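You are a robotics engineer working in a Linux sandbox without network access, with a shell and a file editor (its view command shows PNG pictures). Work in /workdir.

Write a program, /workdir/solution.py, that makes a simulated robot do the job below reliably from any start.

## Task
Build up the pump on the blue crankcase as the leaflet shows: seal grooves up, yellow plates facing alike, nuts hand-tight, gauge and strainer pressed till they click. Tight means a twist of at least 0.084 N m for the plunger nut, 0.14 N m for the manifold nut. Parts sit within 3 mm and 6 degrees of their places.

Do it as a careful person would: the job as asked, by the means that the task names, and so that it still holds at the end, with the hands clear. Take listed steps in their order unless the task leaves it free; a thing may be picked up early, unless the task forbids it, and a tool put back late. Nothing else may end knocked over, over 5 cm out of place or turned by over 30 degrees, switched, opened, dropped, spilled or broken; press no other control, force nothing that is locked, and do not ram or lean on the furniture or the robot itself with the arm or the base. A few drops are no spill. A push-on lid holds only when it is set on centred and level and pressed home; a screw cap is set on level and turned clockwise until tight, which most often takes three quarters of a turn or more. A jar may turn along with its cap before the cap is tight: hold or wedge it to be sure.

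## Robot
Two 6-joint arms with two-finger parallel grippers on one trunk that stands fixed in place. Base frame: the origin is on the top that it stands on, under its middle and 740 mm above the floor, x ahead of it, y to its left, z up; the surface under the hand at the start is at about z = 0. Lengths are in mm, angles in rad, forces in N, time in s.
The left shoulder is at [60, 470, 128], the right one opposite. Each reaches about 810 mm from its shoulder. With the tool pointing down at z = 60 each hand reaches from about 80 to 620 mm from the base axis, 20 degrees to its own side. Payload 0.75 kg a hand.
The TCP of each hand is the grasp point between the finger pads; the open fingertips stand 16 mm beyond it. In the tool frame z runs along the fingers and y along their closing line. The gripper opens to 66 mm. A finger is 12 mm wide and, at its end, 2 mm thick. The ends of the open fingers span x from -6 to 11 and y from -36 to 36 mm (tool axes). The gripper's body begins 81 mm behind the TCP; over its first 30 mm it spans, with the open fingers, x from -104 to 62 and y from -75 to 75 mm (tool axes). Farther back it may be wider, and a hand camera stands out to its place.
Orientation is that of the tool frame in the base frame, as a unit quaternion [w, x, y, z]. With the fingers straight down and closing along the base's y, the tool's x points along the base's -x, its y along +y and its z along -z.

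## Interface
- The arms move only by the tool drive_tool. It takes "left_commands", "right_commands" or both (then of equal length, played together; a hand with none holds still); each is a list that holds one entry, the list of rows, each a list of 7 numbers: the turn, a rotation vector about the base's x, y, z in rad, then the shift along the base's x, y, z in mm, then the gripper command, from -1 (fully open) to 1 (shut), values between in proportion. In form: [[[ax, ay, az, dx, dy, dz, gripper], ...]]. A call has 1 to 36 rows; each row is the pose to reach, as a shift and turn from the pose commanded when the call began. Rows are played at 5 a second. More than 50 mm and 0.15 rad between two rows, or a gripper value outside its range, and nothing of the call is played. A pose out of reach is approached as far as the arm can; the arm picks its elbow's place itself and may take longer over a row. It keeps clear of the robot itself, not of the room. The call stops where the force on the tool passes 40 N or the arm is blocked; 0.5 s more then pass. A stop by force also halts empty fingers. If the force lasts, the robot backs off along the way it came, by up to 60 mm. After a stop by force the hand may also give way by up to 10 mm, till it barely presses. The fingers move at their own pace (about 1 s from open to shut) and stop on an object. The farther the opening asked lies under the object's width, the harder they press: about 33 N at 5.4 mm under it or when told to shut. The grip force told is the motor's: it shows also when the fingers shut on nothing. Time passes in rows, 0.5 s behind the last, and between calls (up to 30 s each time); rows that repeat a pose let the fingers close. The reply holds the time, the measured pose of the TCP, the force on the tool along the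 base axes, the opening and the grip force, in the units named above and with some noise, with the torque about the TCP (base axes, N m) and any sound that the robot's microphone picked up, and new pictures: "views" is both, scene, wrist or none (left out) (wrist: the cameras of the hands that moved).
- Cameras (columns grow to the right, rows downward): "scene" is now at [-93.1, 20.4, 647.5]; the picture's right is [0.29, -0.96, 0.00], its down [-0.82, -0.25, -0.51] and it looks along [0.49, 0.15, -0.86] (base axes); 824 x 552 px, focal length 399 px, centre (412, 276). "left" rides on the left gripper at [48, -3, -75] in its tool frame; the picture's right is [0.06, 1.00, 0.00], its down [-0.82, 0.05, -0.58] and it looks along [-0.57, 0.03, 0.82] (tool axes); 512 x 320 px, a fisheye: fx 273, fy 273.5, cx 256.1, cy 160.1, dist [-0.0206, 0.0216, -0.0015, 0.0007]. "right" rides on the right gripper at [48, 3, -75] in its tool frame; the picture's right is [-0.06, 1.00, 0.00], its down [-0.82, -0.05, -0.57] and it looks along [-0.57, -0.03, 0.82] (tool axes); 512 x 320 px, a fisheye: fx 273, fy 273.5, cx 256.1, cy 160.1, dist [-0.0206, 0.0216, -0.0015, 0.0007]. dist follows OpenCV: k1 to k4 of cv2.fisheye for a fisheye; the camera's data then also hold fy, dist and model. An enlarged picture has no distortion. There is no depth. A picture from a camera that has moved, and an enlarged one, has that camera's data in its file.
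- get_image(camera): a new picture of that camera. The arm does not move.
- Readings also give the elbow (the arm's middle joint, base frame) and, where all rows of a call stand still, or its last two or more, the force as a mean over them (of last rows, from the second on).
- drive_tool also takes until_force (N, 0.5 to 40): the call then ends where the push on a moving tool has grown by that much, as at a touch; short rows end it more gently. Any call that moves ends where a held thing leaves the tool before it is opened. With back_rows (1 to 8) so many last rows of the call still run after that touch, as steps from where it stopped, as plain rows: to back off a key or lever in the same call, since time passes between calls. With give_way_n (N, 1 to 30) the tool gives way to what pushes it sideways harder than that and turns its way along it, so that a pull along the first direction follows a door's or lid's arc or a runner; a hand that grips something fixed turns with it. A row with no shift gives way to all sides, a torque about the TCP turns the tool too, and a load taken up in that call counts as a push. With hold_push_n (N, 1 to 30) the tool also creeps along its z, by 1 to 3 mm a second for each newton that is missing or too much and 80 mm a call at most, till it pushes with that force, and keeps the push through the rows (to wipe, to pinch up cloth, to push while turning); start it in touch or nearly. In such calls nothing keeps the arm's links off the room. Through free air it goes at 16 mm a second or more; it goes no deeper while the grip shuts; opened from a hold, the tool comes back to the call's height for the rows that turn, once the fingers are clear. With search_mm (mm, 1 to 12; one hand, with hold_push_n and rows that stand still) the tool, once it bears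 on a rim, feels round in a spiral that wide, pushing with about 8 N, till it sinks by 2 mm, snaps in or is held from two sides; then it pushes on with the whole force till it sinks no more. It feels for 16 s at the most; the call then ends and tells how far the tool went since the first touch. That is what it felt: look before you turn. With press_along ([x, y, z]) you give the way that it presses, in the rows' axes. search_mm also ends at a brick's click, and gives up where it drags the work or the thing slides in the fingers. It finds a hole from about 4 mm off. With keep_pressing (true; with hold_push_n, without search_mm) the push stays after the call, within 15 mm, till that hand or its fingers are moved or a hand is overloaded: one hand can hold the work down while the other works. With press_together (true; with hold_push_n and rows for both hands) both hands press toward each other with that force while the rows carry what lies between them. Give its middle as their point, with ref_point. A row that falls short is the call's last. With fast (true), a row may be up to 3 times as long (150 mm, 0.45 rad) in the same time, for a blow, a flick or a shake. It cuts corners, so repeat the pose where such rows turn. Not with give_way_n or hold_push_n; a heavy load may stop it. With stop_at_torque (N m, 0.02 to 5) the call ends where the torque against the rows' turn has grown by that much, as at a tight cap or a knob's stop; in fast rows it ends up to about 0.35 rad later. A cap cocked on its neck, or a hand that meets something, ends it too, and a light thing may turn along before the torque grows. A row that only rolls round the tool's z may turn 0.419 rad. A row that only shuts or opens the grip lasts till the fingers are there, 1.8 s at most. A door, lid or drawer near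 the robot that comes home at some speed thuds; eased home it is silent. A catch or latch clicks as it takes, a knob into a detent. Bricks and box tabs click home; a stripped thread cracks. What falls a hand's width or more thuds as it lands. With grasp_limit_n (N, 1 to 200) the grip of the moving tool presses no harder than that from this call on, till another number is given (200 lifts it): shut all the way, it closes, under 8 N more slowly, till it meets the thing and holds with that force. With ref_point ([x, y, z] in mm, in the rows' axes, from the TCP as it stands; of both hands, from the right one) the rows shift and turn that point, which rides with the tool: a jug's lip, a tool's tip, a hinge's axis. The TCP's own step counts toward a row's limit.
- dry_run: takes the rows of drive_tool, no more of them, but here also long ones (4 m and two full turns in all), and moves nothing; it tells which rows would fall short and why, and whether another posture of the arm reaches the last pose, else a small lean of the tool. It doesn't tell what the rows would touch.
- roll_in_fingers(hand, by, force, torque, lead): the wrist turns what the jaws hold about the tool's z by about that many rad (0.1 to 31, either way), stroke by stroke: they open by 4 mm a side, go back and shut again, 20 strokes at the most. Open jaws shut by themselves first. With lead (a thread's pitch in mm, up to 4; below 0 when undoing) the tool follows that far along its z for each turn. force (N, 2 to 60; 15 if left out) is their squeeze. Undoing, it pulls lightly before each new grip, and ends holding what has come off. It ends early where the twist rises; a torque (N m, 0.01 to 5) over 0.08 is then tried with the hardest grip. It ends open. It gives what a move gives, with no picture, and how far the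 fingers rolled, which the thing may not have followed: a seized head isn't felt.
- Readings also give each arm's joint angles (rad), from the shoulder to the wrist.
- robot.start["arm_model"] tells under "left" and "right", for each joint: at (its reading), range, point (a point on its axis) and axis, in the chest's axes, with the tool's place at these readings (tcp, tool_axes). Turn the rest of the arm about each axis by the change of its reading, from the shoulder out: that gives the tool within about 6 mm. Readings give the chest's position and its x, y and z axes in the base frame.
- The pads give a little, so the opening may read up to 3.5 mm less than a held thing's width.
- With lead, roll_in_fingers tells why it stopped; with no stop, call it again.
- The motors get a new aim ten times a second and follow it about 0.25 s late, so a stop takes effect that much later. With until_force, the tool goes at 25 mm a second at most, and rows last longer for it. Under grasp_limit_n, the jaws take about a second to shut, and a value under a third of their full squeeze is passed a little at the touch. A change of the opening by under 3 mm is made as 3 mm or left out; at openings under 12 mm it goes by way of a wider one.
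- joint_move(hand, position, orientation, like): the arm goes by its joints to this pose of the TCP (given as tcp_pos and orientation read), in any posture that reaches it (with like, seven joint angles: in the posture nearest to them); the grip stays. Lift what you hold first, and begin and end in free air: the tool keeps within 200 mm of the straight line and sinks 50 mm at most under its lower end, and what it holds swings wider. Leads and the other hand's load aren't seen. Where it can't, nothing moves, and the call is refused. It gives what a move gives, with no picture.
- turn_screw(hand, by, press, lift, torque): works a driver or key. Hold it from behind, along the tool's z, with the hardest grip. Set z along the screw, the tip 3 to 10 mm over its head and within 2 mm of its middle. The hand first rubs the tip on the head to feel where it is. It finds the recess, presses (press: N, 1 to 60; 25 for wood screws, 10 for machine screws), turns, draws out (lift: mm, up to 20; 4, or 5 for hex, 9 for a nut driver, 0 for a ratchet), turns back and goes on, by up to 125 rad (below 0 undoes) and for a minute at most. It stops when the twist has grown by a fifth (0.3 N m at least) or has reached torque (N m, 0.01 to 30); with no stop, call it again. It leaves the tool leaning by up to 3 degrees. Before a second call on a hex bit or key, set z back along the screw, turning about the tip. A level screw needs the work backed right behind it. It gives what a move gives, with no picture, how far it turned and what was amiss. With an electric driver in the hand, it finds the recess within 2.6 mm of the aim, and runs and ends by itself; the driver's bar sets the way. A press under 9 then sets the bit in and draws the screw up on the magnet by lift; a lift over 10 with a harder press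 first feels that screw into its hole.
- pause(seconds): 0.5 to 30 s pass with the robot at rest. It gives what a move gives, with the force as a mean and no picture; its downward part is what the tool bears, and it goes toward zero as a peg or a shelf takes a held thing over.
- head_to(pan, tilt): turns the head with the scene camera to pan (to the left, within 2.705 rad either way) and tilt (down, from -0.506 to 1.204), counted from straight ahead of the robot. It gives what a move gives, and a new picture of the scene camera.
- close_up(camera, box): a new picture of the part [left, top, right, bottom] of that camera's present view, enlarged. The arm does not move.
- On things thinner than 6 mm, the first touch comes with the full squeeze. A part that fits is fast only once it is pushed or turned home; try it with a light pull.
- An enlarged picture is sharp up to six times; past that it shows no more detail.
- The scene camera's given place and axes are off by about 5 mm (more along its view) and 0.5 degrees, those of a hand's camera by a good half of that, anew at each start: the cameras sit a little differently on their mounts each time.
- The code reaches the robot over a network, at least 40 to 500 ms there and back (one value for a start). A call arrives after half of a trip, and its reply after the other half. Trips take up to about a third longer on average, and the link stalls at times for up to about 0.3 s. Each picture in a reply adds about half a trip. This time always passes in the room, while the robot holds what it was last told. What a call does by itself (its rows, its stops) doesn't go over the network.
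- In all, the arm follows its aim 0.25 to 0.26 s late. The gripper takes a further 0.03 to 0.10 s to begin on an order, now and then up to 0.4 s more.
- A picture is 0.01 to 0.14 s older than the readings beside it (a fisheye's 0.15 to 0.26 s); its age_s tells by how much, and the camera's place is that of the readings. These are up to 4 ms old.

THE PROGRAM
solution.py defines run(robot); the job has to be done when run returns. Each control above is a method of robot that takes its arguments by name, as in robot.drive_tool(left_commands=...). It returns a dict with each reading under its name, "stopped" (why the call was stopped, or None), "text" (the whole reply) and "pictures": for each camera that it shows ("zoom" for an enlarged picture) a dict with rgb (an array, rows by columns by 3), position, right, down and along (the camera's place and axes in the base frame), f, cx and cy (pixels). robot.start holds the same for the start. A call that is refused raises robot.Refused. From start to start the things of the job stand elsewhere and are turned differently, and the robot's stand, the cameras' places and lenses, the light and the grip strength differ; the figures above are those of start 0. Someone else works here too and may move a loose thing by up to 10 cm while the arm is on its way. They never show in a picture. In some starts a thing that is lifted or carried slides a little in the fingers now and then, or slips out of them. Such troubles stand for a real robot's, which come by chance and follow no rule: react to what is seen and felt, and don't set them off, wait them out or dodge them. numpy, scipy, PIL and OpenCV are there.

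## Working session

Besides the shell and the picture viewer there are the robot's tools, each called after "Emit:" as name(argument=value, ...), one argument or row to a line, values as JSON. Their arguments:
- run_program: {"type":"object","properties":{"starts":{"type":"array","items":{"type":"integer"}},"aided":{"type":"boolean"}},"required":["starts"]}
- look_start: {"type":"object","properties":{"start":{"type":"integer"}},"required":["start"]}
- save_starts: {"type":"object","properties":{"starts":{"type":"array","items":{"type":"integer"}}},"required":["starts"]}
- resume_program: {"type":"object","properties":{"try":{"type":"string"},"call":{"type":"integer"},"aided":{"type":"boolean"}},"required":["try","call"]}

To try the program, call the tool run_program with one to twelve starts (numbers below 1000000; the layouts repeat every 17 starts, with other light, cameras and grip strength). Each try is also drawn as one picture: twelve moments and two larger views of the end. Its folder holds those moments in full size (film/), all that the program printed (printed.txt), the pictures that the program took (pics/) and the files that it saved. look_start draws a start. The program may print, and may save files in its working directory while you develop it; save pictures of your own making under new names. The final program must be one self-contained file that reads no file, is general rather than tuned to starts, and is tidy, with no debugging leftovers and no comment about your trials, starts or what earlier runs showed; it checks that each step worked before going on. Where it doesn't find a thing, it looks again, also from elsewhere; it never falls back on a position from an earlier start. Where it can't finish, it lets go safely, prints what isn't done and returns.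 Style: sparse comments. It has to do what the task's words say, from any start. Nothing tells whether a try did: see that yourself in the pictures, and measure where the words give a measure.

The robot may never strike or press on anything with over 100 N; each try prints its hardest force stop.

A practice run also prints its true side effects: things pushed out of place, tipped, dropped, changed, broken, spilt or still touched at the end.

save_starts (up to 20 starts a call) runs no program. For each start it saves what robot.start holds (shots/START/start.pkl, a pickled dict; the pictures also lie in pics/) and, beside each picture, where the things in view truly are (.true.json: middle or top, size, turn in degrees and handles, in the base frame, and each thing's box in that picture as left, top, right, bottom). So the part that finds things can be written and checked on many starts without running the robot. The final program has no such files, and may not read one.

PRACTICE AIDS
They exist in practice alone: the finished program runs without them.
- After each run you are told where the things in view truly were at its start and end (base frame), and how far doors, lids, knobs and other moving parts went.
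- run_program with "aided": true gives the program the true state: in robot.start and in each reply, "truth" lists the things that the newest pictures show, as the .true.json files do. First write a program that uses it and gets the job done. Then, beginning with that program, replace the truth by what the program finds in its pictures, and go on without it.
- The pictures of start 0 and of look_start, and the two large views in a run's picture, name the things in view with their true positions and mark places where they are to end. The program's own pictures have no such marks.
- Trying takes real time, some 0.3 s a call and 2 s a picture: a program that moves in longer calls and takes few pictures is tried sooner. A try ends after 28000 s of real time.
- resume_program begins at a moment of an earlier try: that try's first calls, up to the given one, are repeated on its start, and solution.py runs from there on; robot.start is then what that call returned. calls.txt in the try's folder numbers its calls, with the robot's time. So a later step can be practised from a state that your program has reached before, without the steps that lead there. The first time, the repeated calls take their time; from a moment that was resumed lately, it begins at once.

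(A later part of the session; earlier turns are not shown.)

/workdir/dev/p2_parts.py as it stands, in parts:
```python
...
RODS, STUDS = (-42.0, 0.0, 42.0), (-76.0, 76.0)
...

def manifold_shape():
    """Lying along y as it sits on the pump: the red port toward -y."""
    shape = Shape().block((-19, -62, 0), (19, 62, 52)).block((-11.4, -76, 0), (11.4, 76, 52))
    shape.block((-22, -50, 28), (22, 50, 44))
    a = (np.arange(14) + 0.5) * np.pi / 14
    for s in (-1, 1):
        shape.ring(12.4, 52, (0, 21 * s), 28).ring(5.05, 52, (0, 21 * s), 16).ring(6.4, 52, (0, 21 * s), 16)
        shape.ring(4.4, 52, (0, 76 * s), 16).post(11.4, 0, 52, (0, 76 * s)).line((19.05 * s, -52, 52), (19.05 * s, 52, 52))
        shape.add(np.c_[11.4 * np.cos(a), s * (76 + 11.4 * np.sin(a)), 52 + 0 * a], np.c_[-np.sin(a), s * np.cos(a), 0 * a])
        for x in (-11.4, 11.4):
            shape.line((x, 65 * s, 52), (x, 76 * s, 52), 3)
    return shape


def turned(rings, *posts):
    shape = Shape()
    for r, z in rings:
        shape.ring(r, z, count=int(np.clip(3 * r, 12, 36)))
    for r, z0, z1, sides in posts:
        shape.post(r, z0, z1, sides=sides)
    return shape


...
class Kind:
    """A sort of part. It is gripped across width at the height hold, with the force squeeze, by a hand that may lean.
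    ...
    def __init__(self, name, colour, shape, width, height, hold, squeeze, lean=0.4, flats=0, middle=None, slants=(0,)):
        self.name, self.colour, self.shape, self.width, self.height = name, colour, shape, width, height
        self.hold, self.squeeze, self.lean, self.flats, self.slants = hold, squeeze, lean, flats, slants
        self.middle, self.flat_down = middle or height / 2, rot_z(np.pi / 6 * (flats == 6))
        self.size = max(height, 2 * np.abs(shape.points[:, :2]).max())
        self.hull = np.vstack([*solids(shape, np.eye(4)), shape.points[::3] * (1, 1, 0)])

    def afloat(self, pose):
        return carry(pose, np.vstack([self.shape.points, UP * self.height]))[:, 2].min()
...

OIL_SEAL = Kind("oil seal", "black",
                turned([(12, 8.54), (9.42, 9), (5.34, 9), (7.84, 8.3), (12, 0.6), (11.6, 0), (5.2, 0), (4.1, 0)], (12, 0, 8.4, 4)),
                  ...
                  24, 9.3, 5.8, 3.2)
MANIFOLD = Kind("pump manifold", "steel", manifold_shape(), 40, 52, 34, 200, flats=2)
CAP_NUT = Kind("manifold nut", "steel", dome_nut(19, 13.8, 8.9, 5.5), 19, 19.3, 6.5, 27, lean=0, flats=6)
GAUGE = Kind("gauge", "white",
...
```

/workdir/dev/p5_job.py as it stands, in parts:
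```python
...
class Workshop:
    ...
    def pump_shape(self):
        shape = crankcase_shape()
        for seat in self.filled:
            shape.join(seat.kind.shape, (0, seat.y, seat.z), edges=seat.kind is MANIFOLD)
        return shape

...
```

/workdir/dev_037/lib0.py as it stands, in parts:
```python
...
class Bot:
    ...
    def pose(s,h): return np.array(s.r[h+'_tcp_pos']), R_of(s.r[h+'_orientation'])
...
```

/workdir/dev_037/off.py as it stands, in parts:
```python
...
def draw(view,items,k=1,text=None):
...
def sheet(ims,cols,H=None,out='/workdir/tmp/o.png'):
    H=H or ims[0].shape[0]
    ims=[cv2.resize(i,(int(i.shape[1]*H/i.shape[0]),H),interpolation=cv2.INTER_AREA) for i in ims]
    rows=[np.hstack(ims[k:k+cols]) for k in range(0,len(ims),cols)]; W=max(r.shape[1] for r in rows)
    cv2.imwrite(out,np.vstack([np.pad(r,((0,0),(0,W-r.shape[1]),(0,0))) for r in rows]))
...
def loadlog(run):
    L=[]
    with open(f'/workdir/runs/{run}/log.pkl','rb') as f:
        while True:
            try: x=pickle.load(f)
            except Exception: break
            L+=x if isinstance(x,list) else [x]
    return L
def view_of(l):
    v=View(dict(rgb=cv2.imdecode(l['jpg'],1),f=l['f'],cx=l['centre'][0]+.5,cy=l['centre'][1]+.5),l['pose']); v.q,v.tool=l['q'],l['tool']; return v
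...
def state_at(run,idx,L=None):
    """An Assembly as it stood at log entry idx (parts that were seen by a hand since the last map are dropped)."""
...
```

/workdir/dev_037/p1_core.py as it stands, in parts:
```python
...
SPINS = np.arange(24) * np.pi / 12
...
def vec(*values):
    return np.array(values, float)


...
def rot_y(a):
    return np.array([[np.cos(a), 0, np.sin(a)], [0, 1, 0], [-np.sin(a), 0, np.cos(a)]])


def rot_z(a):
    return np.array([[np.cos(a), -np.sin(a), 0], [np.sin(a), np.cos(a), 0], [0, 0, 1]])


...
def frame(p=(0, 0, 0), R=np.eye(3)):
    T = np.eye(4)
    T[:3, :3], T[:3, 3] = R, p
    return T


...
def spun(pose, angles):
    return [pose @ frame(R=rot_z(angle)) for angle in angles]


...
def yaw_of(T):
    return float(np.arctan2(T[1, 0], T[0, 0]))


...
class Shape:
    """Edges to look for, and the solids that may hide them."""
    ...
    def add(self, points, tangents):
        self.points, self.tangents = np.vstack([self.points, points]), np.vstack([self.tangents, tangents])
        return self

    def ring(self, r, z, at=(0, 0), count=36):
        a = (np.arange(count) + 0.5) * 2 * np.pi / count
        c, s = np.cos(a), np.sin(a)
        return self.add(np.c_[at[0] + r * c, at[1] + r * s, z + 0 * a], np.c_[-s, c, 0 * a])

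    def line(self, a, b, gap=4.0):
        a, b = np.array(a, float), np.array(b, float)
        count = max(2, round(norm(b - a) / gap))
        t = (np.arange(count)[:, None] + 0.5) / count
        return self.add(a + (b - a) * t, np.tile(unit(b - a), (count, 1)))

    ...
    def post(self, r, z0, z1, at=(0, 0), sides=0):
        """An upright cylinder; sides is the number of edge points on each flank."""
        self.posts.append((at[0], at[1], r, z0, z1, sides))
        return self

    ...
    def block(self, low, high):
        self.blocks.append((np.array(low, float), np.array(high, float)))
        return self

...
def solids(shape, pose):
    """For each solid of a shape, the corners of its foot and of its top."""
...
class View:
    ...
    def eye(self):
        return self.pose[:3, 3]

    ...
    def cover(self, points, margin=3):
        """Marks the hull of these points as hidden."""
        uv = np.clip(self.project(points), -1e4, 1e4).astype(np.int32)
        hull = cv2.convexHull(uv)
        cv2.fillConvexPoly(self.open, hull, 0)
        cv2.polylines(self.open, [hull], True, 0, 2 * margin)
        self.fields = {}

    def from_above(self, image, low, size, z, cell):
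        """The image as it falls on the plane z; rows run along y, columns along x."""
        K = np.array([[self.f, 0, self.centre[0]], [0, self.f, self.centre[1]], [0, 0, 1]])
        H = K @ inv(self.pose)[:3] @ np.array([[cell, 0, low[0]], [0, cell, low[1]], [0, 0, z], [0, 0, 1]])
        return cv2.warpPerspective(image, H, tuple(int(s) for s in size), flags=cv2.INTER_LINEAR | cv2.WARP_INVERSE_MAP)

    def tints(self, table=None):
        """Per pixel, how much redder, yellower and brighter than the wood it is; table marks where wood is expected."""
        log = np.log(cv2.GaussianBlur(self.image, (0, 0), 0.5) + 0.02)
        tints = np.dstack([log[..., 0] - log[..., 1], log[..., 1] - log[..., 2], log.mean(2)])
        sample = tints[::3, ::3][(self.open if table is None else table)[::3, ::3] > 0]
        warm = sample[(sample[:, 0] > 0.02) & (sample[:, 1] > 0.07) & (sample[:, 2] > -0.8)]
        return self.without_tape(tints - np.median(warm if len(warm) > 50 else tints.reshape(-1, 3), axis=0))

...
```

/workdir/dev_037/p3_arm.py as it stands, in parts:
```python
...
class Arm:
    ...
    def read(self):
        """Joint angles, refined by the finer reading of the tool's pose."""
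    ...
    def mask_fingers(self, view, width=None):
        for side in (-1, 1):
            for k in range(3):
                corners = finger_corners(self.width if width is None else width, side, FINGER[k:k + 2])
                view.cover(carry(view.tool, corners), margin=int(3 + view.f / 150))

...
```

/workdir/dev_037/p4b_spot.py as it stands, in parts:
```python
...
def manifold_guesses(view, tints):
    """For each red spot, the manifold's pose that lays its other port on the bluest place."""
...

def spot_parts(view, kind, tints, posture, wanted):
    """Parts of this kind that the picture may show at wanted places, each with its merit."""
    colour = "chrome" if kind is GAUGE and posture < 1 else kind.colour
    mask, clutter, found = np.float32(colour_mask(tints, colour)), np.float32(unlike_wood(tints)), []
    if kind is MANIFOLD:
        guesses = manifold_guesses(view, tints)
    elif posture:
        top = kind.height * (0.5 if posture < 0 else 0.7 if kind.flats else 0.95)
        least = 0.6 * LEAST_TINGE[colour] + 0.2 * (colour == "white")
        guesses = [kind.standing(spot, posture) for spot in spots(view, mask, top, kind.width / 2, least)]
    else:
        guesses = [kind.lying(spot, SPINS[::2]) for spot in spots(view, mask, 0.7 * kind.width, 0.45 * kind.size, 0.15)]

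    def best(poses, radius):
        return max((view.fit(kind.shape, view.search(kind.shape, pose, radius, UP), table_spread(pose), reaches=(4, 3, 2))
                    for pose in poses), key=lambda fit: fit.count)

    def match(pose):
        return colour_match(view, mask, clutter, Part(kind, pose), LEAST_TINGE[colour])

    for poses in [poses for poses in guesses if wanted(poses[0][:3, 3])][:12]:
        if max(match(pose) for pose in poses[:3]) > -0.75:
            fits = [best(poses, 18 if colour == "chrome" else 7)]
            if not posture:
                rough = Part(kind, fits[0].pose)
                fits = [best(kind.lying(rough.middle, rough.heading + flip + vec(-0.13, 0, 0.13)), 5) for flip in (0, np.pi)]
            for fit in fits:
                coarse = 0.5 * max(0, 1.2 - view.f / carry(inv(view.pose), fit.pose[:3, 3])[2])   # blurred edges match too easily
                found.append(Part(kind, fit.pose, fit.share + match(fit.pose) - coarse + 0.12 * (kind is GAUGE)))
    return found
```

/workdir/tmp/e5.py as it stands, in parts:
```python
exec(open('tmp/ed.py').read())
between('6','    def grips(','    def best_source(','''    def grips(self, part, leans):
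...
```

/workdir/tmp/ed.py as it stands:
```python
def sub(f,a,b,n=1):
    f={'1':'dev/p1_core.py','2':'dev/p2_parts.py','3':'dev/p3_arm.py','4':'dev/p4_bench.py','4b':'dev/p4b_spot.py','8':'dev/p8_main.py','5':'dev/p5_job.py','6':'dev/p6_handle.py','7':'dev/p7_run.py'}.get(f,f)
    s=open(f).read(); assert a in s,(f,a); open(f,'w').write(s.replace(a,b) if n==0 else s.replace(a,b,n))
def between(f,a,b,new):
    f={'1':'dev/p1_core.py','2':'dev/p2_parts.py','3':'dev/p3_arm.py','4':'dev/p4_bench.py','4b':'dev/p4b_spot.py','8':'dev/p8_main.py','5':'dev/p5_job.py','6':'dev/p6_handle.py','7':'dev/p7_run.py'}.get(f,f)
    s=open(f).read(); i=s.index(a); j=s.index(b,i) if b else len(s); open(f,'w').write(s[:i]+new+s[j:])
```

View /workdir/tmp/o.png

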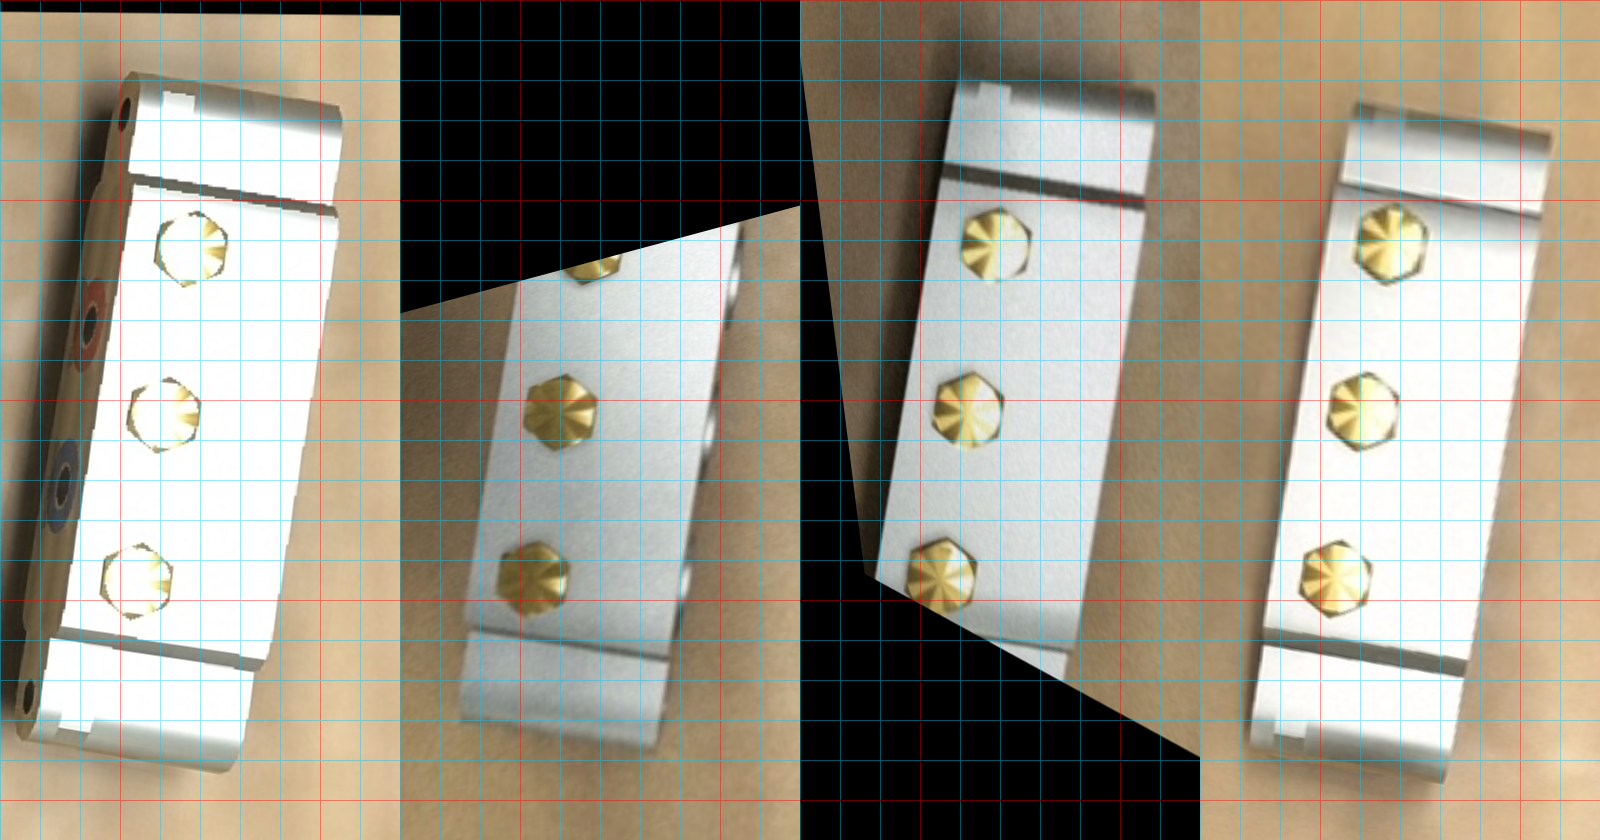

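```bash
cd /workdir && python - <<'E'
exec(open('tmp/ed.py').read())
between('2','def manifold_shape','def turned','''def manifold_outline():
    """The manifold along y, with the edges that its top and its base share."""
    shape = Shape().block((-19, -62, 0), (19, 62, 52)).block((-11.4, -76, 0), (11.4, 76, 52))
    shape.block((-22, -50, 28), (22, 50, 44))
    a = (np.arange(14) + 0.5) * np.pi / 14
    for s in (-1, 1):
        shape.ring(4.4, 52, (0, 76 * s), 16).post(11.4, 0, 52, (0, 76 * s)).line((19.05 * s, -52, 52), (19.05 * s, 52, 52))
        shape.add(np.c_[11.4 * np.cos(a), s * (76 + 11.4 * np.sin(a)), 52 + 0 * a], np.c_[-np.sin(a), s * np.cos(a), 0 * a])
        for x in (-11.4, 11.4):
            shape.line((x, 65 * s, 52), (x, 76 * s, 52), 3)
    return shape


def manifold_upright():
    """As it sits on the pump: the red port toward -y."""
    shape = manifold_outline()
    for y in (-21, 21):
        shape.ring(12.4, 52, (0, y), 28).ring(5.05, 52, (0, y), 16).ring(6.4, 52, (0, y), 16)
    return shape


def manifold_upside_down():
    shape = manifold_outline()
    for y in RODS:
        shape.ring(14.2, 52, (0, y), 28)
    return shape


def manifold_on_side():
    """With its top, and the brass plugs near that, toward +x."""
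    shape = Shape().block((-26, -58, 0), (26, 58, 38)).block((-26, -85, 8), (26, 85, 30))
    for s in (-1, 1):
        shape.line((26 * s, -52, 38), (26 * s, 52, 38)).line((-26, 57 * s, 35), (26, 57 * s, 35))
        shape.line((-26, 86.5 * s, 22), (26, 86.5 * s, 22))
        for x in (-26, 26):
            shape.line((x, 62 * s, 30.4), (x, 78 * s, 30.4), 3)
    for y in RODS:
        shape.ring(8.8, 39, (10.3, y), 20)
    return shape


''')
sub('2','''        self.hull = np.vstack([*solids(shape, np.eye(4)), shape.points[::3] * (1, 1, 0)])
''','''        self.hull = np.vstack([*solids(shape, np.eye(4)), shape.points[::3] * (1, 1, 0)])
        self.sort, self.then, self.poised = self, self, np.eye(4)
''')
sub('2','''OIL_SEAL = Kind("oil seal"''','''class Fallen(Kind):
    """The manifold as it lies after a fall. Rolled by tip about the -x edge of its foot, it drops on into the kind then."""

    def __init__(self, shape, width, height, then, tip):
        super().__init__(then.name, then.colour, shape, width, height, height - 8, then.squeeze, flats=2)
        self.sort, self.then = then.sort, then
        self.poised = frame((height / 2, 0, 0), rot_y(-tip)) @ frame((width / 2, 0, 0))


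OIL_SEAL = Kind("oil seal"''')
sub('2','''MANIFOLD = Kind("pump manifold", "steel", manifold_shape(), 40, 52, 34, 200, flats=2)
''','''MANIFOLD = Kind("pump manifold", "steel", manifold_upright(), 40, 52, 34, 200, flats=2)
ON_SIDE = Fallen(manifold_on_side(), 52, 38, MANIFOLD, 1.08)
UPSIDE_DOWN = Fallen(manifold_upside_down(), 38, 52, ON_SIDE, 0.9)
''')
sub('4b','def spot_parts','''def fallen_guesses(view, mask, kind):
    """The poses, either way round, at which the mask best fills a bar of the manifold's size and leaves its surround free."""
    low, cell = vec(-120, -700), 4.0
    flat = view.from_above(mask * view.open, low, (210, 360), kind.height, cell)
    x, y = np.meshgrid(*[np.arange(-104, 105, cell)] * 2)
    bars = []
    for heading in SPINS[:12]:
        across, along = np.abs(x * np.cos(heading) + y * np.sin(heading)), np.abs(y * np.cos(heading) - x * np.sin(heading))
        inside = (across < kind.width / 2) & (along < 82)
        around = (across < kind.width / 2 + 25) & (along < 104) & ~inside
        merit = cv2.filter2D(flat, -1, inside / inside.sum() - around / around.sum())
        rows, columns = np.nonzero((merit > 0.25) & (merit == cv2.dilate(merit, np.ones((21, 21)))))
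        bars += [(merit[row, column], frame((*low + cell * vec(column, row), 0), rot_z(heading))) for row, column in zip(rows, columns)]
    return [spun(pose, (0, np.pi, 0.1, np.pi + 0.1, -0.1, np.pi - 0.1)) for _, pose in sorted(bars, key=lambda bar: -bar[0])]


def spot_parts''')
sub('4b','''        guesses = manifold_guesses(view, tints)
''','''        guesses = manifold_guesses(view, tints)
    elif kind.sort is MANIFOLD:
        guesses = fallen_guesses(view, mask, kind)
''')
sub('4b','18 if colour == "chrome" else 7','18 if colour == "chrome" or kind.sort is not kind else 7')
E
cat > tmp/m3.py <<'E'
exec(open('/workdir/dev/off.py').read())
L=loadlog('037_start109'); ims=[]; job=state_at('037_start109',len(L)-1,L)
last=max(i for i,l in enumerate(L) if l['tag']=='see')
for i in range(last+1,last+28):
    if L[i]['tag']!='note': continue
    v=view_of(L[i]); t0=time.time()
    if v.tool is not None: job.arms[0].mask_fingers(v,66)
    for c in solids(job.pump_shape(), job.bench.pump): v.cover(c,1)
    t=v.tints(); out=[]
    for k,n in ((ON_SIDE,'side'),(UPSIDE_DOWN,'down'),(MANIFOLD,'up')):
        P=sorted(spot_parts(v,k,t,1,job.in_area),key=lambda p:-p.merit)
        out+=[(n,*p.pose[:3,3].round().tolist(),round(yaw_of(p.pose),2),round(float(p.merit),2)) for p in P[:2]]
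        if P and P[0].merit>.4 and k is ON_SIDE: ims.append(draw(v,[(k.shape,P[0].pose,(0,0,255))]))
    print(i,'%.1fs'%(time.time()-t0),out,flush=True)
if ims: sheet(ims,3,500)
E
OMP_NUM_THREADS=1 python tmp/m3.py
```

```text
156 2.6s [('side', 120.0, 5.0, 0.0, -2.98, 0.8), ('side', 120.0, 5.0, -0.0, -2.99, 0.55), ('down', 99.0, 5.0, 0.0, 0.16, -0.07), ('down', 102.0, 5.0, -0.0, 2.97, -0.13)]
157 2.4s [('side', 407.0, 299.0, 0.0, 0.0, 0.64), ('side', 120.0, 6.0, 0.0, -2.98, 0.62), ('down', 377.0, 288.0, -0.0, -0.01, 0.33), ('down', 377.0, 288.0, -0.0, -0.01, 0.33)]
158 2.4s [('side', 131.0, -79.0, -0.0, -3.06, 0.27), ('side', 131.0, -79.0, -0.0, -3.06, 0.27), ('down', 117.0, -63.0, 0.0, 0.62, -0.13), ('down', 129.0, -25.0, 0.0, 2.76, -0.18)]
159 2.4s [('side', 130.0, -80.0, 0.0, -3.1, 0.18), ('side', 127.0, -37.0, -0.0, -3.05, 0.18), ('down', 135.0, -61.0, 0.0, 0.24, 0.03), ('down', 135.0, -61.0, 0.0, 0.24, 0.03)]
160 2.4s [('side', 589.0, 291.0, -0.0, 1.84, 0.01), ('side', 518.0, 202.0, 0.0, -0.1, -0.06), ('down', 385.0, 256.0, 0.0, -0.02, 0.03), ('down', 385.0, 247.0, 0.0, 3.12, 0.02)]
161 2.4s [('side', 574.0, -95.0, 0.0, 1.43, 0.21), ('side', 528.0, -300.0, -0.0, -1.57, -0.03), ('down', 500.0, -282.0, 0.0, 1.57, -0.12), ('down', 578.0, -84.0, -0.0, 3.12, -0.21)]
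162 2.6s [('side', 102.0, 398.0, 0.0, -0.79, -0.16), ('side', 107.0, 403.0, -0.0, -0.63, -0.21), ('down', 95.0, 381.0, 0.0, 2.2, -0.18), ('down', 84.0, 369.0, -0.0, 1.83, -0.19)]
163 2.5s [('side', 407.0, 306.0, -0.0, 3.14, 0.28), ('side', 407.0, 306.0, -0.0, 3.14, 0.28), ('down', 386.0, 289.0, 0.0, 0.0, 0.13), ('down', 389.0, 324.0, -0.0, 3.04, 0.07)]
164 2.6s [('side', 407.0, 299.0, -0.0, 3.14, 0.3), ('side', 391.0, 295.0, 0.0, -2.97, 0.1), ('down', 413.0, 504.0, -0.0, 0.01, 0.13), ('down', 388.0, 288.0, 0.0, -0.15, 0.11)]
165 2.5s [('side', 120.0, 5.0, 0.0, -2.98, 0.7), ('side', 120.0, 5.0, 0.0, -2.98, 0.69), ('down', 113.0, 42.0, 0.0, 0.52, -0.24), ('down', 135.0, 6.0, 0.0, 0.57, -0.25)]
166 2.0s [('side', 541.0, -265.0, 0.0, 1.58, -0.13), ('side', 528.0, 13.0, -0.0, 3.05, -0.14), ('down', 506.0, 16.0, -0.0, 3.05, -0.11), ('down', 524.0, -239.0, 0.0, 1.31, -0.31)]
167 2.1s [('side', 525.0, -28.0, 0.0, 0.1, -0.01), ('side', 531.0, 177.0, 0.0, 3.05, -0.07), ('down', 511.0, 178.0, -0.0, 2.98, -0.11), ('down', 511.0, 88.0, -0.0, 3.05, -0.13)]
168 2.3s [('side', 408.0, 279.0, -0.0, 0.0, 0.22), ('side', 408.0, 279.0, -0.0, 0.0, 0.22), ('down', 423.0, 276.0, 0.0, -0.0, 0.2), ('down', 423.0, 276.0, 0.0, -0.0, 0.19)]
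169 2.3s [('side', 122.0, 4.0, 0.0, -2.98, 0.47), ('side', 128.0, -38.0, 0.0, -2.98, 0.29), ('down', 120.0, -2.0, -0.0, 2.98, -0.16), ('down', 114.0, -38.0, -0.0, -3.03, -0.19)]
170 2.3s [('side', 121.0, 5.0, 1.0, -2.98, 0.85), ('side', 120.0, 6.0, 0.0, -2.98, 0.82), ('down', 109.0, 33.0, 0.0, 0.09, -0.08), ('down', 116.0, 12.0, 0.0, -2.73, -0.11)]
171 2.2s [('side', 528.0, -45.0, 0.0, -0.06, 0.1), ('side', 527.0, -61.0, 0.0, -0.06, 0.05), ('down', 403.0, 214.0, -0.0, 0.01, -0.05), ('down', 403.0, 215.0, -0.0, 0.01, -0.06)]
172 2.2s [('side', 516.0, 78.0, -0.0, 3.09, 0.06), ('side', 515.0, 78.0, 0.0, 3.04, 0.05), ('down', 497.0, 82.0, 0.0, 3.06, 0.02), ('down', 498.0, 103.0, 0.0, -0.02, -0.06)]
173 2.2s [('side', 122.0, -0.0, 0.0, -2.98, 0.5), ('side', 122.0, -0.0, 0.0, -2.98, 0.5), ('down', 128.0, -47.0, -0.0, -2.63, -0.13), ('down', 121.0, -46.0, -0.0, -2.88, -0.14)]
174 2.3s [('side', 531.0, -36.0, -0.0, -0.07, 0.07), ('side', 531.0, -36.0, -0.0, 3.09, 0.04), ('down', 491.0, -44.0, -0.0, -0.06, -0.04), ('down', 491.0, -51.0, 0.0, 2.99, -0.09)]
175 1.9s [('side', 121.0, 3.0, 0.0, -2.98, 0.63), ('side', 121.0, 3.0, 0.0, -2.98, 0.63), ('down', 119.0, 24.0, 0.0, 0.42, -0.08), ('down', 111.0, 53.0, -0.0, -0.18, -0.18)]
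176 2.3s [('side', 415.0, 308.0, -0.0, 3.14, 0.26), ('side', 415.0, 308.0, -0.0, 3.14, 0.26), ('down', 396.0, 310.0, -0.0, -0.01, 0.38), ('down', 396.0, 311.0, -1.0, -0.01, 0.37)]
177 1.8s [('side', 532.0, -16.0, 0.0, 3.03, -0.15), ('side', 559.0, -31.0, -0.0, 2.44, -0.34), ('down', 524.0, -37.0, 0.0, -0.08, -0.14), ('down', 532.0, 53.0, -0.0, -0.09, -0.26)]
178 2.4s [('side', 537.0, 7.0, 1.0, -0.08, -0.07), ('side', 543.0, 121.0, -0.0, -0.08, -0.07), ('down', 484.0, -281.0, 0.0, 3.05, 0.1), ('down', 481.0, -273.0, 0.0, 3.14, 0.03)]
179 2.0s [('side', 564.0, -106.0, 0.0, 1.53, -0.05), ('side', 561.0, -106.0, -0.0, -1.61, -0.07), ('down', 564.0, -120.0, 0.0, 1.51, -0.11), ('down', 544.0, -120.0, -0.0, 1.53, -0.13)]
180 2.2s [('side', 589.0, 284.0, -0.0, -1.47, -0.0), ('side', 609.0, 286.0, 0.0, -1.48, -0.1), ('down', 522.0, 38.0, -0.0, 0.65, -0.13), ('down', 533.0, 217.0, -0.0, -0.15, -0.18)]
181 2.2s [('side', 385.0, 333.0, -0.0, 3.12, 0.24), ('side', 385.0, 333.0, -0.0, 3.13, 0.23), ('down', 377.0, 324.0, 0.0, 0.08, 0.17), ('down', 377.0, 324.0, -0.0, 0.08, 0.15)]
182 2.3s [('side', 396.0, 312.0, -0.0, -0.0, 0.21), ('side', 396.0, 312.0, -0.0, -0.0, 0.21), ('down', 396.0, 319.0, -1.0, 0.01, 0.42), ('down', 396.0, 319.0, -1.0, 0.01, 0.42)]
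```

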